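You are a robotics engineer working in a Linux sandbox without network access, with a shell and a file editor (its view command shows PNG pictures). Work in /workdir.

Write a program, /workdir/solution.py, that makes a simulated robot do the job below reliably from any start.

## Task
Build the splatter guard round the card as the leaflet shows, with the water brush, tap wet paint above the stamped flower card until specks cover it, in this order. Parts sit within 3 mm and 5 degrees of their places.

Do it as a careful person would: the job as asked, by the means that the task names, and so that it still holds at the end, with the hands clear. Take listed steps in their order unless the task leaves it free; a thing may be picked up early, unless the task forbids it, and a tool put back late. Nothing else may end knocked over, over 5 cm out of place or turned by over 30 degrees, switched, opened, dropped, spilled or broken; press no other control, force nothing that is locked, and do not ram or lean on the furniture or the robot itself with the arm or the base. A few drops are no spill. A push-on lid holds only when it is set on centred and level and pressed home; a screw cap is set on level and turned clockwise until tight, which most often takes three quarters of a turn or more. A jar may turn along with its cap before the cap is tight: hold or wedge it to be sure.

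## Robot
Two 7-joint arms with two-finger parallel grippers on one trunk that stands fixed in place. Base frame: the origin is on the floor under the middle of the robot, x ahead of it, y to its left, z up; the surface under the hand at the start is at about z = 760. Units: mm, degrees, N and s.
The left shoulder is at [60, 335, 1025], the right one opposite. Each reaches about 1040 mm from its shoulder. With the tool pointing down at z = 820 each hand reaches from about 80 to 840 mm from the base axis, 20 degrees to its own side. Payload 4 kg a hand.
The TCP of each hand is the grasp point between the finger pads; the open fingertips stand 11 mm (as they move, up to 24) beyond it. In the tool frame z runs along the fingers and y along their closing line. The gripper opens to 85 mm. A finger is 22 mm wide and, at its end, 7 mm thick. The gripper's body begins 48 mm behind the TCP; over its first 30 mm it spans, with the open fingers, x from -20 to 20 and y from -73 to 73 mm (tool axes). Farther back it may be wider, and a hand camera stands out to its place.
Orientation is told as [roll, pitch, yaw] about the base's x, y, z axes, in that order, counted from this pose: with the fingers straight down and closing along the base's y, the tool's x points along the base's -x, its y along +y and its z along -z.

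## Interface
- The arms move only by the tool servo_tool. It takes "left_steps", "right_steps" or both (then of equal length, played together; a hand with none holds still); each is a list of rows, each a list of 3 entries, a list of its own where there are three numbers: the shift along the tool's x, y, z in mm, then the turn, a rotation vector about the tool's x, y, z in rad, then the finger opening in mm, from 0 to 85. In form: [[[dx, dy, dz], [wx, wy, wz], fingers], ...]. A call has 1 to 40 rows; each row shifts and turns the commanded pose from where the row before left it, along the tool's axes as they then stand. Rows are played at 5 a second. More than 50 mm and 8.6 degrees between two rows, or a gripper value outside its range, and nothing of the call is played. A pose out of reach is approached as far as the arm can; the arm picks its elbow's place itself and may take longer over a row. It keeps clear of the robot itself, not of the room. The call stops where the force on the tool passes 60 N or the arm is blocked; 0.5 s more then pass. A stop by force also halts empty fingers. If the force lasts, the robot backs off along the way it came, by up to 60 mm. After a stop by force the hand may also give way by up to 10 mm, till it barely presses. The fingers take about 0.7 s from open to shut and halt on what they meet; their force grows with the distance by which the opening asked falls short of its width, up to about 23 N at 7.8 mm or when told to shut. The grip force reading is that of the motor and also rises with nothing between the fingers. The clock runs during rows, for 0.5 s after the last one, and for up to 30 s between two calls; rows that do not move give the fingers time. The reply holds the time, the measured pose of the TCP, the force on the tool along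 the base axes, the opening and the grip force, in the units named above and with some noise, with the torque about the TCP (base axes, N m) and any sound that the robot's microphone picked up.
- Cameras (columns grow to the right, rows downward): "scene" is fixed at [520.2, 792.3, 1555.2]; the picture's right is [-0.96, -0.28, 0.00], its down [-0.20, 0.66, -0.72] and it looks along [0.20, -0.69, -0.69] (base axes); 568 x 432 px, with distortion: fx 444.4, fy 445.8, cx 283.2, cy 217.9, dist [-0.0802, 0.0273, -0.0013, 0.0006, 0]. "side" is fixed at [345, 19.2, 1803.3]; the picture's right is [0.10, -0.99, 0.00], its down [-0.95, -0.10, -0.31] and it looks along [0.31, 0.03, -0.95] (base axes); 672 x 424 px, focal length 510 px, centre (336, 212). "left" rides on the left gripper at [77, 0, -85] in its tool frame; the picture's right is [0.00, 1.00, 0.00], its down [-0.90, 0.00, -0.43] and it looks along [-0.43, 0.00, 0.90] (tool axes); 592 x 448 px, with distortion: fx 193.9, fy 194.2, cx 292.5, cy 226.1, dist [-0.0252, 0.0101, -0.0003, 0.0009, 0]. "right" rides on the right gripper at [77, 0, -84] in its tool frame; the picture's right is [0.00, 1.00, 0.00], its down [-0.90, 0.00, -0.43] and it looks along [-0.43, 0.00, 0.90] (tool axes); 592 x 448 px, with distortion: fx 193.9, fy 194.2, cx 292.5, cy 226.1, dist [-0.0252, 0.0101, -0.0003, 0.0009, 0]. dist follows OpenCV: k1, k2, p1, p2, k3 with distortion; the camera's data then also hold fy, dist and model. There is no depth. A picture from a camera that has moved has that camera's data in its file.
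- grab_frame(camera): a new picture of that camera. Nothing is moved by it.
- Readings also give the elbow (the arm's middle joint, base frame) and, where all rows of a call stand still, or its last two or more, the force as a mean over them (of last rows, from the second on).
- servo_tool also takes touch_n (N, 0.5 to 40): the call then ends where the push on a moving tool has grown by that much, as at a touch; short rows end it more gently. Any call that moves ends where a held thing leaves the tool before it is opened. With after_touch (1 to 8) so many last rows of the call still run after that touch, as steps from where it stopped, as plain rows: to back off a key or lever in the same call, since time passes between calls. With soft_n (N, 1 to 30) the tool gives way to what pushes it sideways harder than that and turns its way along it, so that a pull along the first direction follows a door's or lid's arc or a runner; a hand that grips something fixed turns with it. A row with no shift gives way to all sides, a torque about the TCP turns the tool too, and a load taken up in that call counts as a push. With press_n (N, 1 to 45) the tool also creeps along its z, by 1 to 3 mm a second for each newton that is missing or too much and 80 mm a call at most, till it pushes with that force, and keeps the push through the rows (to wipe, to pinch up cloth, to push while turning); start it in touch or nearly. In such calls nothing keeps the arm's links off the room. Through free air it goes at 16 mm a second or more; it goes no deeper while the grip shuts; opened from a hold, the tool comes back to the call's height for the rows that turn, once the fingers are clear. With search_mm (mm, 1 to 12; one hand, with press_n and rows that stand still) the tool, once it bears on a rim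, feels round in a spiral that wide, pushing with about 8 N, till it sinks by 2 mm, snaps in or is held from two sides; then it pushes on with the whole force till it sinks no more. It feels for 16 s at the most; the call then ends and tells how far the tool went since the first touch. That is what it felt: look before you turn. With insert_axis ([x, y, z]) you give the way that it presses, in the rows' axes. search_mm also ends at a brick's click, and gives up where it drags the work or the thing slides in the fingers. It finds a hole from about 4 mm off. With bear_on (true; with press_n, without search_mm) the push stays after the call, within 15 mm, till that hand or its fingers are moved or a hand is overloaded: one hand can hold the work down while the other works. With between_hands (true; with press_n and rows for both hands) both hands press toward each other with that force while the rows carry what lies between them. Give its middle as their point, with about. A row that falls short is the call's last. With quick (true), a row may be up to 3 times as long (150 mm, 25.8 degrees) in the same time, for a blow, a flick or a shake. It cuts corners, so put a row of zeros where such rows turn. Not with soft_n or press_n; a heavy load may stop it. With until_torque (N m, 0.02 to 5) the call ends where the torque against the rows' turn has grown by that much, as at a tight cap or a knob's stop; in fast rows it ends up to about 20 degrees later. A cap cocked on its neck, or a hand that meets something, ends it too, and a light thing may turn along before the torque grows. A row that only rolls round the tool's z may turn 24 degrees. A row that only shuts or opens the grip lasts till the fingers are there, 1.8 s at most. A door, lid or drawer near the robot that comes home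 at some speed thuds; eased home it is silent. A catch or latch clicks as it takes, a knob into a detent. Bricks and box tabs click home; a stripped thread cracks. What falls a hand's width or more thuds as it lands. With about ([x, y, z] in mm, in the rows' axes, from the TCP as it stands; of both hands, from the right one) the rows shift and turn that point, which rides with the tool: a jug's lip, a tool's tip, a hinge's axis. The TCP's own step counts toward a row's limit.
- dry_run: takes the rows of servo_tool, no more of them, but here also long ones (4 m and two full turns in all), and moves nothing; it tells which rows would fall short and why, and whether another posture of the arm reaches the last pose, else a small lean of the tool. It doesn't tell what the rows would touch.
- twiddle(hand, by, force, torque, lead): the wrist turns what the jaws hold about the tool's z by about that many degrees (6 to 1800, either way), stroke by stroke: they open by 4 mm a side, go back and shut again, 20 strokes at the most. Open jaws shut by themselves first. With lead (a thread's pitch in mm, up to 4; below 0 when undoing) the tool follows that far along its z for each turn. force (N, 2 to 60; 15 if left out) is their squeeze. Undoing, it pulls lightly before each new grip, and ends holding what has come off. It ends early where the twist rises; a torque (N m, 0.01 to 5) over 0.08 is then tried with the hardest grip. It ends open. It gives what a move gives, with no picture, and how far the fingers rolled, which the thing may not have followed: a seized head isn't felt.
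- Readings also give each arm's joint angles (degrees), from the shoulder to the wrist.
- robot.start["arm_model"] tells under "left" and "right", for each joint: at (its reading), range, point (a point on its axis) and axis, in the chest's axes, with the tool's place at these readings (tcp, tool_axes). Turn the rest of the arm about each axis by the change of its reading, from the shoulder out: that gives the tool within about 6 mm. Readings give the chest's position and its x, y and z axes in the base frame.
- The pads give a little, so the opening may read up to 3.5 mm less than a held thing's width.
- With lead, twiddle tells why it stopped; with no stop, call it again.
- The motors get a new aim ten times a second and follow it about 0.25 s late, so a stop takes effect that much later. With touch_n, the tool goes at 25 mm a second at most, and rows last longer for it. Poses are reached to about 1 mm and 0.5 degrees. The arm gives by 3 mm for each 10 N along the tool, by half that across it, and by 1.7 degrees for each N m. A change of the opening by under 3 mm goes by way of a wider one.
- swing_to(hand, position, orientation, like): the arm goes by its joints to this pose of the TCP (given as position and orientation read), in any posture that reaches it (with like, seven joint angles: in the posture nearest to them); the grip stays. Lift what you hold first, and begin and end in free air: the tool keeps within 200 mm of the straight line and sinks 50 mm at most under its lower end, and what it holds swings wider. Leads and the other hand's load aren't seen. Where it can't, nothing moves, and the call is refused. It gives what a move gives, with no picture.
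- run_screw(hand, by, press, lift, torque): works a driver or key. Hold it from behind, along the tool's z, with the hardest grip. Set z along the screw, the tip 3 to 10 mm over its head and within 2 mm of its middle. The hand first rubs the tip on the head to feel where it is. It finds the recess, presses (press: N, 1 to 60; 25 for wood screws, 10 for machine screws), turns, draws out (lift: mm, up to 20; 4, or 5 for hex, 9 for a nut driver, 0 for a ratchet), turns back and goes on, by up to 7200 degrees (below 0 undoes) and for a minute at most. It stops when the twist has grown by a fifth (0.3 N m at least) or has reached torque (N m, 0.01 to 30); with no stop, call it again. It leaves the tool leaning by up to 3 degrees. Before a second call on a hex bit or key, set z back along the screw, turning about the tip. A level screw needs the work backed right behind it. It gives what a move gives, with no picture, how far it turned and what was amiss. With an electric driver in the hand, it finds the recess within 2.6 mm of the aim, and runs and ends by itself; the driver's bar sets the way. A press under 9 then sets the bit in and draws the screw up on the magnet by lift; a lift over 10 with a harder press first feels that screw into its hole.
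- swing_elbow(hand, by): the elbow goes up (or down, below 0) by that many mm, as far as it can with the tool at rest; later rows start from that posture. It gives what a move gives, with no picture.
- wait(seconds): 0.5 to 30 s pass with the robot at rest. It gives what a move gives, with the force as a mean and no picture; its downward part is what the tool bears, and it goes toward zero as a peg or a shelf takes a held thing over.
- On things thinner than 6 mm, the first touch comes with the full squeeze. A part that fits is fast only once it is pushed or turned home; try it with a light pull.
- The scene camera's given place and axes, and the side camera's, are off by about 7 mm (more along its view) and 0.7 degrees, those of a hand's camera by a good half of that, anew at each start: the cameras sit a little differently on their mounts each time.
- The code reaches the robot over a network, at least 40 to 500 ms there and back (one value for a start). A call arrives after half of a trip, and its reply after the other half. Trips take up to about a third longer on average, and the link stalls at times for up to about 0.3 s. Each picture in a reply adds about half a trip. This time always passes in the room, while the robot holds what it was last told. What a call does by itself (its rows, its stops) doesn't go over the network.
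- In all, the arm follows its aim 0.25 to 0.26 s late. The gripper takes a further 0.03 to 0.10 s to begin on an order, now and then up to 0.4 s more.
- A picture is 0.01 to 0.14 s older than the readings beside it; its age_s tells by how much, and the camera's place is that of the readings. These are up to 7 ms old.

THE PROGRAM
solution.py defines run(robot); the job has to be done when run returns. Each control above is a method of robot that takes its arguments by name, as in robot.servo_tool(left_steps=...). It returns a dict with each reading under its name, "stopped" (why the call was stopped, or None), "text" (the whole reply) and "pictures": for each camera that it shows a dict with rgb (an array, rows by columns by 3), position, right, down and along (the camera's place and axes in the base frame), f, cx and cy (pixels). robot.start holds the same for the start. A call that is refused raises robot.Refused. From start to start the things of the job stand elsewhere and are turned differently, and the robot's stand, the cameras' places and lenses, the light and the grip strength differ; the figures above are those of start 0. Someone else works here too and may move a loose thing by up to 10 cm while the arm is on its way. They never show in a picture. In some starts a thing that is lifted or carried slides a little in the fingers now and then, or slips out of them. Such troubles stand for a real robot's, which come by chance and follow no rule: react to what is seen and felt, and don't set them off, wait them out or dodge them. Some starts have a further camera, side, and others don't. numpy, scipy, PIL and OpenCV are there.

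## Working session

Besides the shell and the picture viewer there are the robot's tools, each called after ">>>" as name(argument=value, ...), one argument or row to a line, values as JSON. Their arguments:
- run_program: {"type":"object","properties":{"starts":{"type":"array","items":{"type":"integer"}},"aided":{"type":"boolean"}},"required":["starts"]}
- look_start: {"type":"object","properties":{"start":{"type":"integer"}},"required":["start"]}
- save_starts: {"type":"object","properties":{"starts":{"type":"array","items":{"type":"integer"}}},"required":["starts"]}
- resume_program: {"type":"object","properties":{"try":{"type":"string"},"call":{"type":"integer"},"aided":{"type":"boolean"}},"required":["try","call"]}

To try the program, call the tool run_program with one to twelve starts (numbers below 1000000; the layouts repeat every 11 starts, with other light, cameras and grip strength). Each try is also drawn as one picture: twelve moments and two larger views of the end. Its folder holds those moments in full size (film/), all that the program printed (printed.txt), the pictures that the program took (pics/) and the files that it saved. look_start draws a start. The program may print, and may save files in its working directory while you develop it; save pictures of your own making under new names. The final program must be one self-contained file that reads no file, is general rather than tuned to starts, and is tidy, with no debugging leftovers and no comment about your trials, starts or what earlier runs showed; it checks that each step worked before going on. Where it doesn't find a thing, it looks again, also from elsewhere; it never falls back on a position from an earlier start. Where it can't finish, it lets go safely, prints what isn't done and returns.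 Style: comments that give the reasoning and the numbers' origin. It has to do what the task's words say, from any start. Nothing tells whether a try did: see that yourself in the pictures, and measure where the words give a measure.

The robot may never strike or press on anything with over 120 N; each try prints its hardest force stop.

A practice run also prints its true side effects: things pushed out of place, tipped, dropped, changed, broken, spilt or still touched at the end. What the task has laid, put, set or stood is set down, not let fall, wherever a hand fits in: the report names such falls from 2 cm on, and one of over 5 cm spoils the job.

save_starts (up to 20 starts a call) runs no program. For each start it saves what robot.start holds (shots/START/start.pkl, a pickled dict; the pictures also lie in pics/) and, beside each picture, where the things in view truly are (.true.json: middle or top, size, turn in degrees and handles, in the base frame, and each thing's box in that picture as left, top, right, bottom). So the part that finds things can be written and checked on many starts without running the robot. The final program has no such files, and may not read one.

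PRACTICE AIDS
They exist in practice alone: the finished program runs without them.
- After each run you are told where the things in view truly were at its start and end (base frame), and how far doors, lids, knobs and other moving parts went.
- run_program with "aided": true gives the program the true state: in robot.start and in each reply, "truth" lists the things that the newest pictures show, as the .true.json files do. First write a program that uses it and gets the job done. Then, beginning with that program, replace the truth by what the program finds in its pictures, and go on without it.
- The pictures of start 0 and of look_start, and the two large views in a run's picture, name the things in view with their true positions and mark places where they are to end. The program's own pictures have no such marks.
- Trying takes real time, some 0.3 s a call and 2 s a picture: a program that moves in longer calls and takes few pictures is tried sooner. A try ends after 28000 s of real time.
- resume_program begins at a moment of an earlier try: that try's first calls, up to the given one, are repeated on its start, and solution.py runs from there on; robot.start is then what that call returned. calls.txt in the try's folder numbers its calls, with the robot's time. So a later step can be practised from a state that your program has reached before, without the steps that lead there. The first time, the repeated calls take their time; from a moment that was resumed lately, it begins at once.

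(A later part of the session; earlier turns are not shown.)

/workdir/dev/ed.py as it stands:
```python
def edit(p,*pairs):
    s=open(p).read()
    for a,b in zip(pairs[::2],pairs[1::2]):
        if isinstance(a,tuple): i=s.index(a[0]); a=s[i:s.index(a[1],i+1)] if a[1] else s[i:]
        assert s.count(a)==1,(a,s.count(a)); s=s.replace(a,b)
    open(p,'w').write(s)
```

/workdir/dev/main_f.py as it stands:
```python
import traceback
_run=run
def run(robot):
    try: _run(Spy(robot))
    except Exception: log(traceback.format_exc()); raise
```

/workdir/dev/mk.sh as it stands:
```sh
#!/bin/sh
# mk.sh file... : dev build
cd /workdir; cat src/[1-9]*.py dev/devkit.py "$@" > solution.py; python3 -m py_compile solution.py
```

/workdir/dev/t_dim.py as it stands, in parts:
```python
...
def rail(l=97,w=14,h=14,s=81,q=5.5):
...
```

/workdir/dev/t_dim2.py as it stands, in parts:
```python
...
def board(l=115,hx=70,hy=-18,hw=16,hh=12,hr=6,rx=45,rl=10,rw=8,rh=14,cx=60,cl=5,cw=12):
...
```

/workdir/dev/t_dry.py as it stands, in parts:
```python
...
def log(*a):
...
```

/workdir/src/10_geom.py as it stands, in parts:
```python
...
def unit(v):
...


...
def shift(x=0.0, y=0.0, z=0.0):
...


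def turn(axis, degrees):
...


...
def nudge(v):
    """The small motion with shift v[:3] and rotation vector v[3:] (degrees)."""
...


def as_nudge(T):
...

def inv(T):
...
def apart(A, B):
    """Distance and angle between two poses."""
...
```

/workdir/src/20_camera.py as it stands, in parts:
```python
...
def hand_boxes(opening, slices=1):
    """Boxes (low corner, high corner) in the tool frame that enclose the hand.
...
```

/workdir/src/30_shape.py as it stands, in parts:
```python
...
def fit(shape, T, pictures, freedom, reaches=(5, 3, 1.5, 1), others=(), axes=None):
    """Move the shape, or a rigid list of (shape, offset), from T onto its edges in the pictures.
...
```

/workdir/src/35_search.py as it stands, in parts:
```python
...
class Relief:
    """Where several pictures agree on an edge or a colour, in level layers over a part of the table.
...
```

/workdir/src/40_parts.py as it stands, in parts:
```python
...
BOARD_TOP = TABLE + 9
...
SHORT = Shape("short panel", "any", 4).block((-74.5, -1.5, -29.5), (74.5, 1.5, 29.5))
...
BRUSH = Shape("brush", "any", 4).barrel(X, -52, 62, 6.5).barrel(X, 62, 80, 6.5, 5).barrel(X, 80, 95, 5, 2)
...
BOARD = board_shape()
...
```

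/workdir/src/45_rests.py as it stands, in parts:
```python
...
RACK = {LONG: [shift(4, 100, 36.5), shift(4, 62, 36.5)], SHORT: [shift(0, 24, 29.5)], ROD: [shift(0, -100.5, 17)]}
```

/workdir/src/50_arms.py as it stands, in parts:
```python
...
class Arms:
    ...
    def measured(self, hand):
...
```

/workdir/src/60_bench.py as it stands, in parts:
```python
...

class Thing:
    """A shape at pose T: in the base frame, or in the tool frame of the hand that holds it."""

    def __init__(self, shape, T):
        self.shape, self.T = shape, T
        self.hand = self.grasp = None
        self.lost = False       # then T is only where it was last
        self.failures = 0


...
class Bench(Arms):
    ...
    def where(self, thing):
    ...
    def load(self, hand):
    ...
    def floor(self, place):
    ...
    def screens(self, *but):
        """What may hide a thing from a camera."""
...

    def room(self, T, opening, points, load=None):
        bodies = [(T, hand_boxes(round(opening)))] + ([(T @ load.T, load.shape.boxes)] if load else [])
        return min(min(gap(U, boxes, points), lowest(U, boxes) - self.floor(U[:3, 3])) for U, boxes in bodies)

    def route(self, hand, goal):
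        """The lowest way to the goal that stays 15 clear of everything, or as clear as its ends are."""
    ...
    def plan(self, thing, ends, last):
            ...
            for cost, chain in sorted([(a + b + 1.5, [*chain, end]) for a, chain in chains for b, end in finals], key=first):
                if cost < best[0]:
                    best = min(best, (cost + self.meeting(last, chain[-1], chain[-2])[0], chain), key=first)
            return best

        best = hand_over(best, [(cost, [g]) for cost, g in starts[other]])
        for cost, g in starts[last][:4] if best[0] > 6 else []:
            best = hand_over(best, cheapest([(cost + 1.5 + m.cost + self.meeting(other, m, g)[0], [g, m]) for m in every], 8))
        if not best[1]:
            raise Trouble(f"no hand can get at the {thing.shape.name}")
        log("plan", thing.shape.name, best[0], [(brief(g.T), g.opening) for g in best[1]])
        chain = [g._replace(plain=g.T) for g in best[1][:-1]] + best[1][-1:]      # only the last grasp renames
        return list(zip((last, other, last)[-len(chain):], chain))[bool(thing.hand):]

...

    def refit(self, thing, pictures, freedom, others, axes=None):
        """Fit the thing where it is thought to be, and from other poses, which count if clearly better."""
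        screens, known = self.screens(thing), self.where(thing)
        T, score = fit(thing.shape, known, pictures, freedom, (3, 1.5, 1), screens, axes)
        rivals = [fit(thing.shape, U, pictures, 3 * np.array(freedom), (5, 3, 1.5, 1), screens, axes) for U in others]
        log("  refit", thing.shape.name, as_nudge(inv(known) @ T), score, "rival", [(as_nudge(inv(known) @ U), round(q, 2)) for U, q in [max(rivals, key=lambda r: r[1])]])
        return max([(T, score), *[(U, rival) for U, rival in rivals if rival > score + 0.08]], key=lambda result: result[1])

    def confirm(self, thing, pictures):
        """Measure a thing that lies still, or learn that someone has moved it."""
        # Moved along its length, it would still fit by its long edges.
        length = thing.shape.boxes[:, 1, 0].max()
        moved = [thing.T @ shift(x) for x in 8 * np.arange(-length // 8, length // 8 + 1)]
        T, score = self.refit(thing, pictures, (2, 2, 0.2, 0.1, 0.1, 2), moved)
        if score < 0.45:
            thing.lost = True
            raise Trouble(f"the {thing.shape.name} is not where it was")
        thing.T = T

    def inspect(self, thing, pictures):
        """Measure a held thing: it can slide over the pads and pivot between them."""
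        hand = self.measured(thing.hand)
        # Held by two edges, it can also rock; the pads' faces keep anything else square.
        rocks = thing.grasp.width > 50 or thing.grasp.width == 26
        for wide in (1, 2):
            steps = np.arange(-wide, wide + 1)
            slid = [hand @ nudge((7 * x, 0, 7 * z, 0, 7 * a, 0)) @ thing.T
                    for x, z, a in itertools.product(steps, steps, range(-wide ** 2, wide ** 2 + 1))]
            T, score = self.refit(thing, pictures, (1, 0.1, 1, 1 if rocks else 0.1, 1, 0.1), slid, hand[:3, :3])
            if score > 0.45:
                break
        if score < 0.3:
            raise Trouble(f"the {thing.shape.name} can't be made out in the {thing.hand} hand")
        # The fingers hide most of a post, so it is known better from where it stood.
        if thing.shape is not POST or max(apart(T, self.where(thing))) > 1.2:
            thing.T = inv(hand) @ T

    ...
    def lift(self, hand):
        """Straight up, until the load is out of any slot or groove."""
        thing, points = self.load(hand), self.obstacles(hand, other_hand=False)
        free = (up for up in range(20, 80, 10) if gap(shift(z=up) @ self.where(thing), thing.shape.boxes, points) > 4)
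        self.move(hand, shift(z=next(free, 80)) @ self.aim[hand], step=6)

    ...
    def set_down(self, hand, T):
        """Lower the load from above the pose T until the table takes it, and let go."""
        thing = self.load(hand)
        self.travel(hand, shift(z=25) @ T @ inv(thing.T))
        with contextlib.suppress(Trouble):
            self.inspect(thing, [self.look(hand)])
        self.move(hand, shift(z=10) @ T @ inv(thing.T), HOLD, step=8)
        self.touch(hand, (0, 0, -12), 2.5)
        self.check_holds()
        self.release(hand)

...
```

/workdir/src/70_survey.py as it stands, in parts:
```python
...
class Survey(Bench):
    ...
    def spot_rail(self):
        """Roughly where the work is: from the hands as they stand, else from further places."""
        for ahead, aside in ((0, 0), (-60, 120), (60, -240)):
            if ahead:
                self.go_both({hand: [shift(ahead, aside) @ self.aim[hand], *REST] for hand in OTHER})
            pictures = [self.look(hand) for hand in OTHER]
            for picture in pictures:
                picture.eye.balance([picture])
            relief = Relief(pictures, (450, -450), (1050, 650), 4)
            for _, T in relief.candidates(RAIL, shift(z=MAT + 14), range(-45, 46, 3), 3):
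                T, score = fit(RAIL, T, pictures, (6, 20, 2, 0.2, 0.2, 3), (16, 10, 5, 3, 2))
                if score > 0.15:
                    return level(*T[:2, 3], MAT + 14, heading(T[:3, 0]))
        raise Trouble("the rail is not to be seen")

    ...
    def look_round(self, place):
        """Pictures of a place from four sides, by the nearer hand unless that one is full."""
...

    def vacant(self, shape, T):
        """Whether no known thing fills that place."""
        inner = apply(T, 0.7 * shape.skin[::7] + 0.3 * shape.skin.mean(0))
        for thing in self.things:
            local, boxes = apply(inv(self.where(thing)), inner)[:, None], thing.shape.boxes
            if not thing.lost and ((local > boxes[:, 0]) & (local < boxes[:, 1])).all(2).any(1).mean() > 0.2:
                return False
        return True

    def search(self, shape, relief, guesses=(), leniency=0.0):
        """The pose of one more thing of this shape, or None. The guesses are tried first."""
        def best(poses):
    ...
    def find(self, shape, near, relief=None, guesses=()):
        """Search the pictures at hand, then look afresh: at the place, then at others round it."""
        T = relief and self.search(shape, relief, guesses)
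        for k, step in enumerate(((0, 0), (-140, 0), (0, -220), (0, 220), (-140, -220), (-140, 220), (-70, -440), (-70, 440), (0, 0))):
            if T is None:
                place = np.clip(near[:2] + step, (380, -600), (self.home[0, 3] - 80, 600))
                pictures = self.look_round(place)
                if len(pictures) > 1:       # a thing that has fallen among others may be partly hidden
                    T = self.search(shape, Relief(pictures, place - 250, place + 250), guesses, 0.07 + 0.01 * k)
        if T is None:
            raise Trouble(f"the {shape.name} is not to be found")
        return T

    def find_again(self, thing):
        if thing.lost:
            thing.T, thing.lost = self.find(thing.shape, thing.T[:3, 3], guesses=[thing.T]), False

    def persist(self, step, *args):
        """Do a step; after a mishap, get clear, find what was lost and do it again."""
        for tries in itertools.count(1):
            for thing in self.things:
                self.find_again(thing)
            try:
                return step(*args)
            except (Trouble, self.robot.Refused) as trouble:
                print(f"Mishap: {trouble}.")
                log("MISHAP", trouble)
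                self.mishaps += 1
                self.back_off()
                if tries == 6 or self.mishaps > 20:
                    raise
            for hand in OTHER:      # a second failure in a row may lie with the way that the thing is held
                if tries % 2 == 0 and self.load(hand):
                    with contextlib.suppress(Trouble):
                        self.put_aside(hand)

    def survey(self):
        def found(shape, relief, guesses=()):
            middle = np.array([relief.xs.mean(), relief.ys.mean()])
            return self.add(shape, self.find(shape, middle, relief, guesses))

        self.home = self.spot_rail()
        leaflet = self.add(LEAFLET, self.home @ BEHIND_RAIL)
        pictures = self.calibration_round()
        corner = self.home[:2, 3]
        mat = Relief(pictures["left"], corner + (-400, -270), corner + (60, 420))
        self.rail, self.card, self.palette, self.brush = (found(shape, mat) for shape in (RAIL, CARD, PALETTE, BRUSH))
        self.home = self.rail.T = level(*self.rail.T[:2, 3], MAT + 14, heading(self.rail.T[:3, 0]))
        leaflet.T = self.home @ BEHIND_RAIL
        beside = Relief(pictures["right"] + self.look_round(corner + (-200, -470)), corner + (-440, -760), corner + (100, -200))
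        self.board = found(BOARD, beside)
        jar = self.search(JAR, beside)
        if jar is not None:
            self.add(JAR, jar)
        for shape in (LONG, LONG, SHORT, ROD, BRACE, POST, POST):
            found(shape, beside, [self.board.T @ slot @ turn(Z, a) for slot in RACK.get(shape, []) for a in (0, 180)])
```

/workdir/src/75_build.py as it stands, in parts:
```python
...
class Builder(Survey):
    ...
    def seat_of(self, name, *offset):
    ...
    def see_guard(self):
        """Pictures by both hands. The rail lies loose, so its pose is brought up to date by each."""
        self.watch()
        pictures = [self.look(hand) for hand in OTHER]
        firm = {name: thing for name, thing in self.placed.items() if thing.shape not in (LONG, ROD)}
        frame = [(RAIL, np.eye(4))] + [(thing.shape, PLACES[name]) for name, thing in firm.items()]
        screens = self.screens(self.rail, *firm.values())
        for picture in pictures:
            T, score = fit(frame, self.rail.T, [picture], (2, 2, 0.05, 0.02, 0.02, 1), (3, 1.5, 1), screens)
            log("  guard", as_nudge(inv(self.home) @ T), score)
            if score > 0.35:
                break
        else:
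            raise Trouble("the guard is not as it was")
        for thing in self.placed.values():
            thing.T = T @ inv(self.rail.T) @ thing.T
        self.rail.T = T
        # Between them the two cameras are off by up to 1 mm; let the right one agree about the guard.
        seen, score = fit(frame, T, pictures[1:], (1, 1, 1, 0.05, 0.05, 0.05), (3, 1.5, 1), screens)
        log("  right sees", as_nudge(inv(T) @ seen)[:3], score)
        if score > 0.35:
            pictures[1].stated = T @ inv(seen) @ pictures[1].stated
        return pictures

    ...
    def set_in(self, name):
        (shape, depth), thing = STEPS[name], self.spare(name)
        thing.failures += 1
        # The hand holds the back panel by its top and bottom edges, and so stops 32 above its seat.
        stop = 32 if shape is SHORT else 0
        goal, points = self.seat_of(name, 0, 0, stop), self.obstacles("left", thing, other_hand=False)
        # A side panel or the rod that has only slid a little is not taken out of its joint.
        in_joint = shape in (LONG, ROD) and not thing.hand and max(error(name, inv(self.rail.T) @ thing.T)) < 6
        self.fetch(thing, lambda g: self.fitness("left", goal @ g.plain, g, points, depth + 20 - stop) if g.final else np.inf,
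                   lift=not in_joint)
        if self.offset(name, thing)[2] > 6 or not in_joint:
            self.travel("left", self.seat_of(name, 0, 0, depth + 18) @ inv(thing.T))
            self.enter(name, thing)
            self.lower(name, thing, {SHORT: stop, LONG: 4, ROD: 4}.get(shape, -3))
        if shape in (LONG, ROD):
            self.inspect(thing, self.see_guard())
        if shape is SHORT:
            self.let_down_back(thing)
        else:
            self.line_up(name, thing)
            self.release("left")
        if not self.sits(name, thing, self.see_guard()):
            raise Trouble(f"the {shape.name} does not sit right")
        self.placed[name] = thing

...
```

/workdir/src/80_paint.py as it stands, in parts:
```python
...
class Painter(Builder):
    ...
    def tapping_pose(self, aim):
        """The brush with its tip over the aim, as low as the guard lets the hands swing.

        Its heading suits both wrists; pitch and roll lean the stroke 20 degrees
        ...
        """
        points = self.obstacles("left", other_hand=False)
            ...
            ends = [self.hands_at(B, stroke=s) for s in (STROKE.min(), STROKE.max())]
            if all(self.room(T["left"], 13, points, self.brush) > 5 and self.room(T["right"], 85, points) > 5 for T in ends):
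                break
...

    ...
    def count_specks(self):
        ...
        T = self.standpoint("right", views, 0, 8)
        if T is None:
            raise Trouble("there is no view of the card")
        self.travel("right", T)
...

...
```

```bash
cd /workdir; python3 - <<'E'
exec(open('dev/ed.py').read())
edit('src/60_bench.py',
('    def refit(self, thing','    def confirm'),'',
'T, score = self.refit(thing, pictures, (2, 2, 0.2, 0.1, 0.1, 2), moved)',
'T, score = refit(thing.shape, thing.T, moved, pictures, (2, 2, 0.2, 0.1, 0.1, 2), self.screens(thing))',
('        hand = self.measured(thing.hand)\n        # Held by two','        if score < 0.3:'),
'''        hand = self.measured(thing.hand)
        # Held by two edges, it can also rock; the pads' faces keep anything else square.
        freedom = (1, 0.1, 1, 1 if thing.grasp.width > 50 or thing.grasp.width == 26 else 0.1, 1, 0.1)
        downward = [(*(-k * unit(hand[2, [0, 2]])), 0) for k in (2, 3, 4)]
        for steps in ([*itertools.product((-1, 0, 1), repeat=3), *downward], itertools.product(range(-2, 3), range(-2, 4), range(-4, 5))):
            slid = [hand @ nudge((7 * x, 0, 7 * z, 0, 7 * a, 0)) @ thing.T for x, z, a in steps]
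            T, score = refit(thing.shape, self.where(thing), slid, pictures, freedom, self.screens(thing), hand[:3, :3])
            if score > (0.35 if thing.shape is BRUSH else 0.58):    # the brush's clear barrel shows few edges
                break
''',
'''        """Straight up, until the load is out of any slot or groove."""''','''        """Straight up, until the load is out of any slot or groove even if it slides."""''',
'shift(z=next(free, 80)) @ self.aim[hand], step=6)','shift(z=next(free, 80) + SLIDE) @ self.aim[hand], step=8)',
'''        bodies = [(T, hand_boxes(round(opening)))] + ([(T @ load.T, load.shape.boxes)] if load else [])
''','''        bodies = [(T, hand_boxes(round(opening)))]
        if load:        # as it hangs, and as it would after a slide down the pads
            bodies += [(T @ shift(-k * T[2, 0], 0, -k * T[2, 2]) @ load.T, load.shape.boxes) for k in (0, slide)]
''',
'def room(self, T, opening, points, load=None):','def room(self, T, opening, points, load=None, slide=SLIDE):',
'''class Thing:''','''SLIDE = 22      # how far a thing may slide in the fingers and still be held: the width of a pad


class Thing:''',
'''        if not best[1]:
''','''        if not best[1]:
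            thing.lost = not thing.hand     # it may have been mistaken
''',
'shift(z=25) @ T @ inv(thing.T))','shift(z=SLIDE + 15) @ T @ inv(thing.T))')
open('src/30_shape.py','a').write('''

def refit(shape, known, rivals, pictures, freedom, others, axes=None):
    """Fit the shape where it is thought to be, and from rival poses, which count if clearly better."""
    T, score = fit(shape, known, pictures, freedom, (3, 1.5, 1), others, axes)
    rivals = [fit(shape, U, pictures, 3 * np.array(freedom), (5, 3, 1.5, 1), others, axes) for U in rivals]
    log("  refit", getattr(shape, "name", "frame"), as_nudge(inv(known) @ T), score, "rival", [(as_nudge(inv(known) @ U), round(q, 2)) for U, q in [max(rivals, key=lambda r: r[1])] if q > score + 0.04])
    return max([(T, score), *[(U, rival) for U, rival in rivals if rival > score + 0.08]], key=lambda result: result[1])
''')
edit('src/80_paint.py','self.room(T["left"], 13, points, self.brush) > 5','self.room(T["left"], 13, points, self.brush, 0) > 5')
edit('src/75_build.py',
('''        for picture in pictures:
            T, score = fit(frame''','''            log("  guard"'''),
'''        known, freedom = self.rail.T, (2, 2, 0.05, 0.02, 0.02, 1)
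        if fit(frame, known, pictures, freedom, (3, 1.5, 1), screens)[1] < 0.5:
            pushed = [known @ shift(x, y) for x, y in itertools.product(range(-32, 33, 8), repeat=2)]
            known = refit(frame, known, pushed, pictures, freedom, screens)[0]
        for picture in pictures:
            T, score = fit(frame, known, [picture], freedom, (3, 1.5, 1), screens)
''',
'''        stop = 32 if shape is SHORT else 0
''','''        stop, hover = (32, depth + 18) if shape is SHORT else (0, depth + 12 + SLIDE)
''',
'points, depth + 20 - stop)','points, hover - stop)',
'self.seat_of(name, 0, 0, depth + 18)','self.seat_of(name, 0, 0, hover)')
edit('src/70_survey.py',
('    def find_again','    def persist'),'''    def slots(self, shape):
        return [self.board.T @ slot @ turn(Z, a) for slot in RACK.get(shape, []) for a in (0, 180)]

    def find_again(self, thing):
        if not thing.lost:
            return
        place, relief = thing.T[:3, 3], None
        if self.floor(place) == BOARD_TOP:      # the board may have been moved, with all that is on it
            relief = self.relief_round(place)
            T = relief and self.search(BOARD, relief, [self.board.T])
            if T is not None and max(apart(T, self.board.T)) > 3:
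                moved = T @ inv(self.board.T)
                for rider in [t for t in self.things if not t.hand and self.floor(t.T[:3, 3]) == BOARD_TOP]:
                    rider.T = moved @ rider.T
        thing.T, thing.lost = self.find(thing.shape, place, relief, [thing.T, *self.slots(thing.shape)]), False

''',
('''                place = np.clip(near[:2] + step''','''        if T is None:
            raise'''),'''                relief = self.relief_round(near[:2] + step)
                # A thing that has fallen among others may be partly hidden, so less is asked of it as the search goes on.
                T = relief and self.search(shape, relief, guesses, 0.015 * k + 0.07 * (shape is BRUSH))
''',
'''    def vacant(self''','''    def relief_round(self, place):
        place = np.clip(place[:2], (380, -600), (self.home[0, 3] - 80, 600))
        pictures = self.look_round(place)
        return Relief(pictures, place - 250, place + 250) if len(pictures) > 1 else None

    def vacant(self''',
'[self.board.T @ slot @ turn(Z, a) for slot in RACK.get(shape, []) for a in (0, 180)])','self.slots(shape))')
E
python3 dev/t_dry.py 11 12 13 14 15 16 17 18 19 20 21 2>&1 | sed 's/(-\?[0-9]*, [0-9]*)h[0-9]* //g'
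```

```text
/workdir/src/60_bench.py:329: UserWarning: Gimbal lock detected. Setting third angle to zero since it is not possible to uniquely determine all angles.
  for hand, grasp in self.plan(thing, ends, last):
11 | post 0.1/1 | post 0.1/1 | short 2.3/2 | long  0.2/1 | long  0.2/1 | brace 7.6/3 | rod 0.7/1 | brush 2.8/2 | brush 2.7/2 == 709s 102 pics cpu 24
12 | post 4.4/2 | post 0.0/1 | short 2.2/2 | long  0.1/1 | long  0.1/1 | brace 5.1/2 | rod 0.5/1 | brush 2.6/2 | brush 2.6/2 == 712s 102 pics cpu 16
13 | post 3.3/2 | post 1.8/1 | short 2.3/2 | long  0.2/1 | long  0.2/1 | brace 3.1/2 | rod 1.4/1 | brush 2.4/2 | brush 2.4/2 == 725s 102 pics cpu 14
14 | post 2.9/2 | post 0.3/1 | short 2.3/2 | long  0.1/1 | long  0.2/1 | brace 5.1/2 | rod 1.0/1 | brush 2.4/2 | brush 2.4/2 TIGHT right -5 ['put_back', 'set_down', 'travel'] TIGHT right -0 ['check_guard', 'watch', 'travel'] == 699s 102 pics cpu 17
15 | post 0.1/1 | post 0.2/1 | short 2.3/2 | long  0.1/1 | long  0.2/1 | brace 5.4/2 | rod 0.9/1 | brush 2.6/2 | brush 2.6/2 TIGHT right -4 ['put_back', 'set_down', 'travel'] == 695s 100 pics cpu 16
16 | post 0.0/1 | post 2.9/2 | short 2.3/2 | long  0.1/1 | long  0.1/1 | brace 3.3/2 | rod 0.6/1 | brush 2.4/2 | brush 2.4/2 == 706s 102 pics cpu 16
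17 | post 1.2/1 TIGHT left -0 ['persist', 'set_in', 'travel'] | post 0.2/1 | short 2.3/2 | long  0.1/1 | long  0.1/1 | brace 5.2/2 | rod 0.8/1 | brush 2.4/2 | brush 2.4/2 == 694s 100 pics cpu 17
18 | post 2.9/2 | post 0.1/1 | short 2.3/2 | long  0.2/1 | long  0.3/1 | brace 5.2/2 | rod 1.2/1 | brush 2.5/2 | brush 2.4/2 TIGHT right -3 ['put_back', 'set_down', 'travel'] == 708s 102 pics cpu 18
19 | post 0.2/1 | post 3.0/2 | short 2.2/2 | long  0.1/1 | long  0.1/1 | brace 3.1/2 | rod 0.5/1 | brush 2.6/2 | brush 2.6/2 == 709s 102 pics cpu 17
20 | post 2.9/2 | post 0.2/1 | short 2.3/2 | long  0.2/1 | long  0.2/1 | brace 5.1/2 | rod 1.2/1 | brush 2.4/2 | brush 2.4/2 == 705s 102 pics cpu 16
21 | post 0.3/1 | post 1.3/1 TIGHT left -2 ['persist', 'set_in', 'travel'] | short 2.3/2 | long  0.1/1 | long  0.1/1 | brace 3.1/2 | rod 0.6/1 | brush 2.4/2 | brush 2.4/2 TIGHT right -1 ['put_back', 'set_down', 'travel'] == 689s 100 pics cpu 17
```

```bash
cd /workdir; dev/mk.sh dev/main_f.py
```

```text
(no output)
```

>>> run_program(
  starts=[101,107],
  aided=true,
)

```text
start 101: the program ran to its end; ended at 926 s after 457 calls; force stops 0; side effects: none; picture: runs/062_start101/film.png
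truly, at the start (base frame, mm): grooved post middle [470.0, -250.0, 778.0], turned 117.0 degrees; long guard panel middle [625.0, -93.0, 805.0], turned -1.0 degrees; grooved post middle [603.0, -244.0, 783.0], turned -79.0 degrees; long guard panel middle [625.0, -131.0, 805.0], turned -1.0 degrees; short guard panel middle [620.0, -169.0, 798.0], turned -1.0 degrees; wooden guard brace middle [618.0, -405.0, 765.0], turned 169.0 degrees; wooden tapping rod middle [619.0, -293.0, 786.0], turned -91.0 degrees; water brush middle [660.0, 16.0, 770.0], turned 90.0 degrees; stamped flower card middle [693.0, 178.0, 763.0], its own corners [[585.0, 222.0, 763.0], [586.0, 133.0, 763.0], [802.0, 135.0, 763.0], [801.0, 223.0, 763.0]], 100% lying open; small project board middle [620.0, -193.0, 773.0], turned -91.0 degrees; water brush head middle [590.0, 16.0, 770.0], turned 90.0 degrees; sponge middle [795.0, -425.0, 776.0]
truly, at the end (base frame, mm): grooved post middle [826.0, 99.0, 808.0], turned -179.0 degrees; long guard panel middle [715.0, 259.0, 799.0], turned 0.0 degrees; grooved post middle [826.0, 259.0, 808.0], turned 180.0 degrees; long guard panel middle [714.0, 98.0, 799.0], turned 0.0 degrees; short guard panel middle [826.0, 180.0, 806.0], turned 90.0 degrees; wooden guard brace middle [826.0, 179.0, 842.0], turned -90.0 degrees; wooden tapping rod middle [646.0, 179.0, 823.0], turned 180.0 degrees; water brush middle [661.0, 16.0, 770.0], turned -91.0 degrees; stamped flower card middle [693.0, 178.0, 763.0], its own corners [[585.0, 222.0, 763.0], [586.0, 133.0, 763.0], [802.0, 135.0, 763.0], [801.0, 224.0, 763.0]], 100% lying open; water brush head middle [591.0, 17.0, 770.0], turned -91.0 degrees; cutting mat middle [751.0, 250.0, 761.0], turned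 -90.0 degrees; water brush tuft middle [560.0, 17.0, 770.0], turned to 0.2 degrees (shut 0.0, open 65.0); green guard rail middle [826.0, 179.0, 770.0], turned -90.0 degrees; rinse jar middle [850.0, -150.0, 801.0], turned -90.0 degrees; brush cover middle [906.0, -6.0, 771.0], turned 20.0 degrees; small project board middle [620.0, -193.0, 773.0], turned -91.0 degrees
truly, parts that move: water brush tuft turns from 0 (shut) to 65 (open) degrees: 0 at the start, 0 to 0.3 on the way, 0.2 at the end
Done: finding the things.
Mishap: the short panel left the right hand.
Done: building the guard.
Done: spattering the card.
Done: the last check of the guard.

start 107: the program ran to its end; ended at 451 s after 225 calls; force stops 0; side effects: none; picture: runs/062_start107/film.png
truly, at the start (base frame, mm): grooved post middle [520.0, -170.0, 795.0], turned 9.0 degrees; long guard panel middle [590.0, 1.0, 805.0], turned -2.0 degrees; grooved post middle [669.0, -153.0, 810.0], turned 10.0 degrees; long guard panel middle [589.0, -37.0, 805.0], turned -2.0 degrees; short guard panel middle [583.0, -75.0, 798.0], turned -2.0 degrees; wooden guard brace middle [536.0, -299.0, 765.0], turned -6.0 degrees; wooden tapping rod middle [579.0, -199.0, 786.0], turned -92.0 degrees; water brush middle [610.0, 116.0, 770.0], turned 90.0 degrees; stamped flower card middle [643.0, 278.0, 763.0], its own corners [[535.0, 322.0, 763.0], [536.0, 233.0, 763.0], [752.0, 235.0, 763.0], [751.0, 323.0, 763.0]], 100% lying open; water brush head middle [540.0, 116.0, 770.0], turned 90.0 degrees; small project board middle [582.0, -99.0, 773.0], turned -92.0 degrees; cutting mat middle [701.0, 350.0, 761.0], turned -90.0 degrees; green guard rail middle [776.0, 279.0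, 770.0], turned -90.0 degrees; sponge middle [745.0, -325.0, 776.0]; paper towel middle [775.0, -180.0, 760.0], its own corners [[721.0, -119.0, 760.0], [710.0, -229.0, 760.0], [829.0, -241.0, 760.0], [840.0, -132.0, 760.0]], 100% lying open; brush cover middle [856.0, 94.0, 771.0], turned 20.0 degrees
truly, at the end (base frame, mm): grooved post middle [776.0, 198.0, 808.0], turned -89.0 degrees; long guard panel middle [666.0, 358.0, 799.0], turned 0.0 degrees; grooved post middle [776.0, 359.0, 808.0], turned 0.0 degrees; long guard panel middle [635.0, 147.0, 772.0], turned 0.0 degrees; short guard panel middle [776.0, 279.0, 806.0], turned 90.0 degrees; wooden guard brace middle [536.0, -299.0, 765.0], turned -6.0 degrees; wooden tapping rod middle [579.0, -198.0, 786.0], turned -92.0 degrees; water brush middle [610.0, 120.0, 770.0], turned 90.0 degrees; stamped flower card middle [643.0, 278.0, 763.0], its own corners [[535.0, 322.0, 763.0], [536.0, 233.0, 763.0], [752.0, 235.0, 763.0], [751.0, 323.0, 763.0]], 100% lying open; water brush head middle [540.0, 120.0, 770.0], turned 90.0 degrees; green guard rail middle [776.0, 279.0, 770.0], turned -90.0 degrees; cutting mat middle [701.0, 350.0, 761.0], turned -90.0 degrees; brush cover middle [856.0, 94.0, 771.0], turned 20.0 degrees; rinse jar middle [800.0, -50.0, 801.0], turned -90.0 degrees; small project board middle [582.0, -99.0, 773.0], turned -92.0 degrees; splatter guard leaflet middle [884.0, 360.0, 902.0], turned -90.0 degrees
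truly, parts that move: water brush tuft turns from 0 (shut) to 65 (open) degrees: 0 at the start, 0 to 0.1 on the way, 0.1 at the end; heat tool switch slides from 0 (shut) to 8 (open) mm: 0 at the start, 0 to 0 on the way, 0 at the end
Done: finding the things.
Mishap: the short panel left the right hand.
Mishap: the long panel left the left hand.
Mishap: the fingers missed the long panel.
Mishap: no hand can get at the long panel.
Mishap: no hand can get at the long panel.
Mishap: no hand can get at the long panel.
Mishap: no hand can get at the long panel.
Giving up: no hand can get at the long panel. Not done: building the guard, spattering the card, the last check of the guard.
```

```bash
cd /workdir; ls -ld --time-style=full-iso runs/06[23]*/{p001.pkl,film.png}
```

```text
-rw-r--r-- 1 agent agent 1397342 1970-01-01 00:00:00.000000000 +0000 runs/062_start101/film.png
-rw-r--r-- 1 agent agent  801621 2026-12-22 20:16:08.242361774 +0000 runs/062_start101/p001.pkl
-rw-r--r-- 1 agent agent 1288208 1970-01-01 00:00:00.000000000 +0000 runs/062_start107/film.png
-rw-r--r-- 1 agent agent  802344 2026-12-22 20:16:08.636013065 +0000 runs/062_start107/p001.pkl
```

```bash
cd /workdir; grep -v " pic " runs/062_start107/log.txt | sed -n '/SAVED back/,$p' | grep -v "^  File\|^    " | cut -c1-215
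```

```text
SAVED back call 86
#87 t168.7  L11 [450.4, 480.3, 1000.8] F[-0.4, -0.4, 0.2] w44.1 q[-33, 12, -11, 103, -2, 56, 24] e1436   
plan short panel 2.21 [('[50.  -0.  35.7] rpy[180.   0. 180.]', 19), ('[-0.  -7.3  0. ] rpy[ 90.   0. 180.]', 75)]
#88 t176.6  R16 [532.4, -73.9, 890.2] F[-0.4, 0.3, 0.6] w19.2 q[40, 39, 20, 81, -14, 62, -19] e1350   cpu3.0
  refit short panel [-0.3   0.03  0.    0.07 -0.    0.09] 0.98 rival []
#90 t178.1  R2 [532.3, -74.3, 874.1] F[0.4, -0.7, -0.4] w19.2   
#91 t180.8  R10 [533.0, -73.8, 833.5] F[-0.6, -0.4, -0.6] w19.2 {'touch_n': 8.0}  
#92 t182.1  R3 [533.0, -73.7, 833.6] F[-0.7, -0.3, -0.2] w19.2   
#93 t183.3  R3 [533.0, -73.7, 833.6] F[-0.2, 0.0, 0.3] w19.2   
#94 t184.6  R3 [533.0, -73.7, 833.6] F[-0.3, 0.6, -0.1] w19.2   
#95 t185.8  R3 [533.0, -73.7, 833.6] F[-0.5, 0.3, 0.2] w19.2   
#96 t187.1  R2 [532.5, -72.9, 833.4] F[0.5, 0.4, 0.2] w2.7   
#97 t189.2  R6 [533.1, -73.9, 874.4] F[-0.1, 0.0, 0.7] w0.1  {'stopped': 'stopped in row 6 (right hand): the held thing left the tool; the commanded '} 
MISHAP the short panel left the right hand
#98 t193.5  R14 [583.1, -97.7, 908.0] F[-0.5, 0.5, 0.0] w84.9 q[44, 46, 40, 72, -29, 72, -93] e1318   
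#100 t197.4  R15 [605.7, -74.9, 907.4] F[0.4, 0.3, 0.0] w84.9 q[33, 47, 18, 63, -14, 73, -16] e1311   
#102 t201.3  R15 [582.5, -52.5, 907.6] F[-0.6, 1.2, -0.2] w84.9 q[26, 45, -3, 65, 2, 70, 62] e1326   
#104 t205.2  R15 [560.8, -75.8, 906.6] F[-0.1, 0.1, 0.4] w84.9 q[14, 43, -24, 73, 18, 68, 142] e1334   
search board 0 
search short panel 0.99 [581.7 -74.5 797.1] rpy[-0.3 -0.1 -1.5]
plan short panel 2.21 [('[-50.    0.   35.7] rpy[180.   0.   0.]', 19), ('[0.  7.3 0. ] rpy[90.  0.  0.]', 75)]
#106 t216.4  R26 [531.9, -72.9, 888.6] F[0.3, 0.3, -0.1] w18.9 q[41, 40, 22, 81, -15, 62, -18] e1346   cpu4.1
  refit short panel [ 0.14  0.28 -0.    0.02  0.    0.07] 0.98 rival []
#108 t217.9  R2 [531.1, -73.2, 873.7] F[0.8, -0.7, -0.4] w18.9   
#109 t220.7  R11 [531.0, -72.6, 834.7] F[0.0, -0.4, -0.2] w18.9 {'touch_n': 8.0}  
#110 t222.2  R2 [531.0, -72.6, 834.8] F[0.9, -0.1, -0.1] w2.8   
#111 t224.1  R6 [532.5, -72.9, 877.7] F[-0.5, -0.5, 0.0] w2.8   
#112 t227.1  R11 [447.8, 83.3, 925.4] F[-0.5, -0.4, 0.0] w2.8 q[21, 33, -8, 105, -65, 39, 25] e1379   
#113 t230.4  L11 [498.6, 151.9, 943.2] F[0.6, 0.3, 0.1] w75.2 q[-24, 35, -27, 103, -39, 54, 26] e1374   
  refit short panel [-0.39  0.08  0.38  0.07  0.13  0.12] 0.9 rival []
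#116 t232.5  L2 [497.9, 142.0, 932.3] F[0.5, 1.1, -0.1] w75.2   
#117 t235.2  L10 [498.2, 114.0, 904.8] F[0.8, -0.5, 0.8] w75.2 {'touch_n': 8.0}  
#118 t236.6  L2 [498.2, 114.3, 904.8] F[-1.1, -0.7, 0.3] w58.8   
#119 t237.9  R2 [447.9, 83.2, 925.4] F[-0.4, -0.2, -0.2] w18.8   
#120 t239.5  R5 [449.7, 33.2, 975.4] F[0.8, 0.1, 0.1] w18.8   
#121 t244.3  L19 [767.7, 275.9, 884.5] F[-0.4, 0.2, 0.6] w58.8 q[-33, 95, -65, 110, 17, -81, -22] e991   
#122 t246.5 swing_elbow L0 [767.4, 275.4, 884.5] F[-0.3, 0.3, -0.9] w58.8 {'by': 150.0}  
#123 t250.6  R14 [661.5, 99.2, 919.7] F[0.6, 0.3, -0.3] w85.4 q[-15, 75, -66, 88, -57, 4, 131] e1144   
  guard [ 0.71 -1.39 -0.03 -0.01 -0.    0.24] 0.76
  right sees [-0.41  1.07 -0.46] 0.83
  refit short panel [ 0.01 -1.58  0.03 -0.78 -0.05 -0.48] 0.84 rival []
#126 t252.9  L2 [768.5, 279.4, 884.3] F[0.7, 0.3, -0.9] w58.8   
#127 t257.8  L21 [768.9, 278.8, 865.3] F[1.1, -0.6, 1.9] w58.8 {'touch_n': 6.0} {'stopped': 'stopped in row 21 (left hand): the force on the tool changed by as much as '} 
  peck 0 0 [ 1.25  0.91 -1.25]
#128 t258.9  L2 [767.9, 279.2, 869.3] F[0.6, 0.5, 0.3] w58.8   
#129 t261.5  L9 [768.1, 279.1, 865.9] F[-0.3, 0.5, 1.6] w58.8 {'touch_n': 6.0} {'stopped': 'stopped in row 9 (left hand): the force on the tool changed by as much as w'} 
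  peck 0 0 [ 0.45  1.23 -0.6 ]
#130 t262.6  L2 [768.0, 280.5, 868.1] F[0.4, -0.1, -0.1] w58.8   
#131 t265.1  L8 [768.0, 279.5, 865.8] F[0.4, -0.1, 0.7] w58.8 {'touch_n': 6.0} {'stopped': 'stopped in row 8 (left hand): the force on the tool changed by as much as w'} 
  peck 0 1 [ 0.35  1.65 -0.7 ]
#132 t266.2  L2 [767.9, 277.0, 869.5] F[0.8, -0.9, -0.1] w58.8   
#133 t268.6  L9 [768.5, 277.6, 865.6] F[-0.5, 0.4, 1.7] w58.8 {'touch_n': 6.0} {'stopped': 'stopped in row 9 (left hand): the force on the tool changed by as much as w'} 
  peck 0 -1 [ 0.84 -0.29 -0.95]
#134 t269.9  L3 [768.0, 277.4, 869.7] F[-0.4, -0.2, 1.2] w58.8   
  guard [ 0.67 -1.27 -0.06 -0.02 -0.01 -0.1 ] 0.77
  right sees [-0.42  0.45 -0.05] 0.82
  refit short panel [-0.01  0.   -0.04 -0.35  0.01 -0.07] 0.85 rival []
#137 t272.2  L2 [767.7, 278.3, 869.7] F[-0.2, 0.3, 0.4] w58.8   
#138 t274.7  L9 [768.1, 278.5, 859.3] F[0.2, 0.3, 0.5] w58.8 {'touch_n': 6.0}  
  peck 0 0 [ 0.48  0.48 -7.34]
#139 t277.1  L9 [767.6, 277.7, 838.5] F[2.6, -0.5, 1.8] w58.8 {'touch_n': 5.0}  
  down [-0.02 -0.34 31.89]
#140 t279.6  L6 [770.3, 277.8, 838.3] F[0.0, 0.6, -0.2] w84.8   
#141 t281.9  L8 [787.2, 278.3, 832.0] F[-0.1, -0.4, 0.2] w84.8 q[-17, 67, -37, 105, -14, -60, -51] e1195   
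#142 t283.5  L5 [765.9, 278.0, 832.6] F[1.0, -0.4, 0.7] w84.8   
#143 t285.0  L4 [721.4, 278.4, 860.6] F[-0.4, 0.0, 0.4] w84.8   
  guard [ 0.15 -0.73 -0.06 -0.02 -0.01 -0.31] 0.86
  right sees [-0.23 -0.05  0.12] 0.68
  sits back [-0.13  0.1  -0.2  -0.55 -0.05  0.4 ] 0.84 TRUE (array([ 0. ,  0. , -0.5]), 90.0, 0, [776.0, 279.0, 770.0])
===== left side
SAVED left_side call 145
#146 t289.2  L10 [449.4, 480.4, 1004.2] F[0.8, 0.0, 0.7] w84.8 q[-16, 11, 10, 103, -8, 57, -31] e1436   
plan long panel 0.13 [('[-40.    0.   34.7] rpy[180.   0.   0.]', 19)]
#147 t295.1  R15 [451.8, -480.9, 1004.2] F[-0.5, -0.4, 0.4] w85.4 q[-28, 12, -5, 103, -4, 57, 86] e1437   cpu2.3
#148 t299.8  L15 [547.9, -0.1, 896.2] F[-0.1, -0.5, 0.1] w18.7 q[29, 46, -10, 67, 8, 68, -37] e1318   
  refit long panel [-0.2  -0.3  -0.01 -0.03 -0.    0.11] 0.97 rival []
#150 t301.4  L2 [549.1, 1.7, 879.0] F[0.0, -0.9, 0.0] w18.7   
#151 t304.1  L10 [550.6, 3.0, 838.4] F[-0.7, -0.5, 0.9] w18.7 {'touch_n': 8.0}  
#152 t305.4  L3 [550.6, 2.9, 838.7] F[-0.2, 0.1, 0.9] w18.7   
#153 t306.7  L3 [550.6, 2.9, 838.7] F[0.0, -0.2, 0.0] w18.7   
#154 t307.9  L3 [549.8, 2.2, 839.7] F[-0.2, -0.3, 0.1] w18.7   
#155 t309.2  L2 [549.8, 2.3, 839.7] F[0.0, 0.3, 0.7] w2.5   
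#156 t311.1  L6 [550.4, 2.3, 882.8] F[-0.7, 0.4, -0.3] w2.5   
#157 t314.0  L11 [627.8, 358.8, 926.0] F[-0.1, -0.1, -0.1] w2.5 q[-8, 41, -10, 69, 7, 70, -2] e1344   
#158 t318.1  R17 [662.2, 100.6, 914.9] F[0.1, -0.6, 0.4] w85.4 q[-15, 76, -66, 88, -55, 4, 130] e1136   
  guard [-0.95  0.1  -0.07 -0.02 -0.01 -0.12] 0.65
  right sees [ 1.19 -0.65 -0.  ] 0.7
  refit long panel [ 0.21 -0.03  0.1   0.04 -0.1   0.04] 0.89 rival []
#161 t321.4  L7 [623.7, 360.4, 894.9] F[0.8, -1.0, -0.9] w2.5   
#162 t323.7  L8 [623.0, 359.4, 884.3] F[0.8, 0.2, -0.6] w2.5 {'touch_n': 4.0}  
  peck 0 0 [-1.62 -0.16 -8.06]
#163 t328.3  L20 [623.0, 359.3, 838.9] F[-0.1, 0.6, -0.8] w2.5 {'touch_n': 5.0}  
  down [-1.62 -0.25  5.54]
  guard [-0.01 -0.73 -0.07 -0.02 -0.01 -0.22] 0.4
  right sees [-0.03  0.17 -0.06] 0.71
  refit long panel [ 0.1  -0.02 -0.13  0.07 -0.02  0.03] 0.86 rival []
  lined up [-2.46  0.22  5.35]
#166 t331.1  L4 [625.9, 358.6, 834.9] F[-0.4, -0.5, 0.2] w2.5   
  lined up [ 0.26 -0.31  1.14]
#167 t333.7  L9 [626.1, 359.1, 886.3] F[0.0, -1.2, -0.5] w19.0 q[-9, 44, -11, 73, 8, 65, -3] e1332   
  guard [-0.74 -0.18 -0.07 -0.02 -0.01  0.  ] 0.48
  right sees [ 0.63 -0.17 -0.04] 0.71
  sits left side [ 1.35  0.51 -0.23  1.22  0.02  0.11] 0.87 TRUE (array([ 0.3, -1. , -0.5]), 0.0, 0, [776.0, 279.0, 770.0])
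===== right side
SAVED right_side call 169
plan long panel 0.13 [('[ 3.7  0.  36.7] rpy[180. -15.   0.]', 19)]
#170 t339.8  R15 [447.9, -479.4, 1001.9] F[-0.4, -1.2, 1.0] w85.4 q[-28, 11, -4, 104, -4, 56, 85] e1439   cpu1.9
#171 t342.9  L12 [576.9, -34.2, 896.7] F[0.0, 0.1, -0.1] w19.0 q[37, 43, -5, 74, 16, 53, -47] e1335   
  refit long panel [-0.32 -0.56  0.   -0.05 -0.    0.1 ] 0.95 rival []
#173 t344.5  L2 [581.6, -36.7, 881.4] F[-1.0, 0.1, 0.0] w19.0   
#174 t347.1  L10 [591.3, -37.7, 842.1] F[0.0, -0.9, 0.5] w19.0 {'touch_n': 8.0}  
#175 t348.6  L2 [591.3, -37.6, 842.2] F[-0.2, 0.5, 0.1] w2.7   
#176 t350.5  L6 [590.6, -38.5, 886.1] F[0.6, -0.3, 0.2] w2.7   
#177 t353.0  L8 [669.3, 200.0, 930.4] F[-0.3, 0.2, -0.6] w0.0 q[9, 38, -8, 77, 11, 51, -21] e1356  {'stopped': 'stopped in row 8 (left hand): the held thing left the tool; the commanded p'} 
MISHAP the long panel left the left hand
#178 t357.6  L16 [660.9, 221.7, 908.0] F[-0.7, -0.4, -0.4] w85.3 q[17, 48, 16, 60, -12, 74, -106] e1308   
#180 t361.6  L15 [687.7, 205.0, 908.2] F[-0.1, 1.0, -0.2] w85.3 q[10, 52, -4, 49, 3, 78, -25] e1283   
#182 t365.5  L15 [671.1, 177.5, 908.2] F[-0.1, 0.5, -0.7] w85.3 q[5, 52, -24, 53, 19, 77, 54] e1285   
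#184 t369.4  L15 [644.3, 194.9, 907.6] F[-0.2, -0.8, 0.8] w85.3 q[-5, 52, -42, 62, 33, 76, 135] e1287   
search long panel 0.91 [634.4 150.1 770.8] rpy[-101.7    0.2   -0. ]
plan long panel 5.67 [('[-40.  -15.4   0. ] rpy[-90.   0.   0.]', 85), ('[27.1  0.  35.4] rpy[180. -45. 180.]', 19), ('[-50.2   0.   37.1] rpy[180. -25.   0.]', 19)]
#186 t379.4  L24 [595.1, 164.8, 841.9] F[0.7, 0.1, -0.3] w85.3 q[6, 44, -9, 82, -7, 53, -8] e1327   cpu4.3
  refit long panel [-0.6   0.15  0.53 -0.01 -0.14 -0.04] 0.81 rival [(array([-0.17,  1.26,  0.44, -0.04, -0.11,  0.03]), 0.97)]
#188 t381.0  L2 [593.5, 161.4, 825.6] F[0.3, 0.4, -0.9] w85.3   
#189 t383.6  L10 [594.0, 153.0, 786.0] F[0.5, -0.5, -0.2] w85.3 {'touch_n': 8.0}  
#190 t386.3  L2 [596.8, 153.3, 796.4] F[0.5, 1.8, 14.8] w0.0   
MISHAP the fingers missed the long panel
#191 t388.8  L7 [594.0, 165.1, 840.5] F[0.0, 0.5, -0.4] w5.3   
#192 t393.5  L16 [629.9, 172.4, 897.0] F[0.3, 0.0, -0.9] w85.5 q[26, 47, 23, 66, -17, 72, -101] e1314   
#193 t394.8 swing_elbow L0 [629.3, 172.7, 896.8] F[0.1, 0.3, 0.7] w85.5 {'by': 150.0} {'left hand out of reach, approached as far as the arm can': 'row 1'} 
#194 t396.3  L4 [631.0, 172.2, 907.5] F[-0.3, -0.5, 0.1] w85.5   
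#196 t400.2  L15 [656.8, 152.4, 906.8] F[-0.2, -0.2, -0.4] w85.5 q[14, 50, -7, 56, 6, 75, -27] e1301   
#198 t404.1  L15 [638.0, 128.3, 906.8] F[0.0, 0.1, -0.4] w85.5 q[7, 51, -28, 58, 22, 75, 50] e1290   
#200 t408.1  L15 [611.4, 147.3, 907.8] F[-0.4, 0.1, -0.1] w85.5 q[-3, 52, -48, 67, 37, 76, 131] e1292   
search long panel 0.9 [635.6 146.9 770.5] rpy[-103.6    0.6   -0. ]
MISHAP no hand can get at the long panel
#202 t410.4  L4 [613.7, 144.6, 907.1] F[-0.7, -0.2, -0.2] w85.5   
#204 t414.3  L15 [639.5, 124.3, 906.8] F[0.0, -0.1, -0.8] w85.5 q[8, 51, -28, 58, 22, 76, 51] e1292   
#206 t418.2  L15 [658.1, 149.2, 907.4] F[-0.8, 0.4, 0.1] w85.5 q[14, 50, -7, 55, 6, 76, -27] e1296   
#208 t422.1  L15 [632.4, 169.9, 907.8] F[-0.8, -0.3, -0.6] w85.5 q[21, 45, 12, 64, -9, 71, -107] e1320   
search long panel 0.92 [635.5 147.1 770.5] rpy[-103.5    0.5    0. ]
MISHAP no hand can get at the long panel
#210 t424.5  L4 [633.6, 169.7, 907.0] F[0.6, -0.1, 0.4] w85.5   
#212 t428.6  L15 [658.5, 148.2, 906.6] F[-1.1, 1.0, -0.5] w85.5 q[14, 50, -8, 54, 6, 76, -27] e1294   
#214 t432.5  L15 [638.7, 125.1, 907.1] F[0.1, -0.4, 0.0] w85.5 q[8, 51, -28, 58, 22, 76, 51] e1290   
#216 t436.4  L15 [613.1, 144.2, 907.3] F[-0.6, -0.5, -0.2] w85.5 q[-2, 52, -47, 66, 37, 76, 131] e1289   
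search long panel 0.91 [635.7 147.  770.7] rpy[-103.6    0.5   -0. ]
MISHAP no hand can get at the long panel
#218 t438.7  L4 [614.0, 144.5, 907.9] F[-0.5, -1.0, 0.2] w85.5   
#220 t442.7  L15 [639.1, 124.2, 906.9] F[0.1, -0.9, -1.0] w85.5 q[8, 51, -27, 58, 22, 76, 51] e1288   
#222 t446.6  L15 [657.9, 149.8, 907.2] F[-0.7, 0.5, 0.3] w85.5 q[13, 50, -8, 55, 6, 76, -27] e1296   
#224 t450.5  L15 [633.4, 169.2, 907.6] F[-0.7, 0.2, -0.3] w85.5 q[22, 45, 13, 65, -10, 71, -106] e1320   
search long panel 0.89 [635.8 147.  770.9] rpy[-103.6    0.5   -0. ]
MISHAP no hand can get at the long panel
Traceback (most recent call last):
<run_path>.Trouble: no hand can get at the long panel
```

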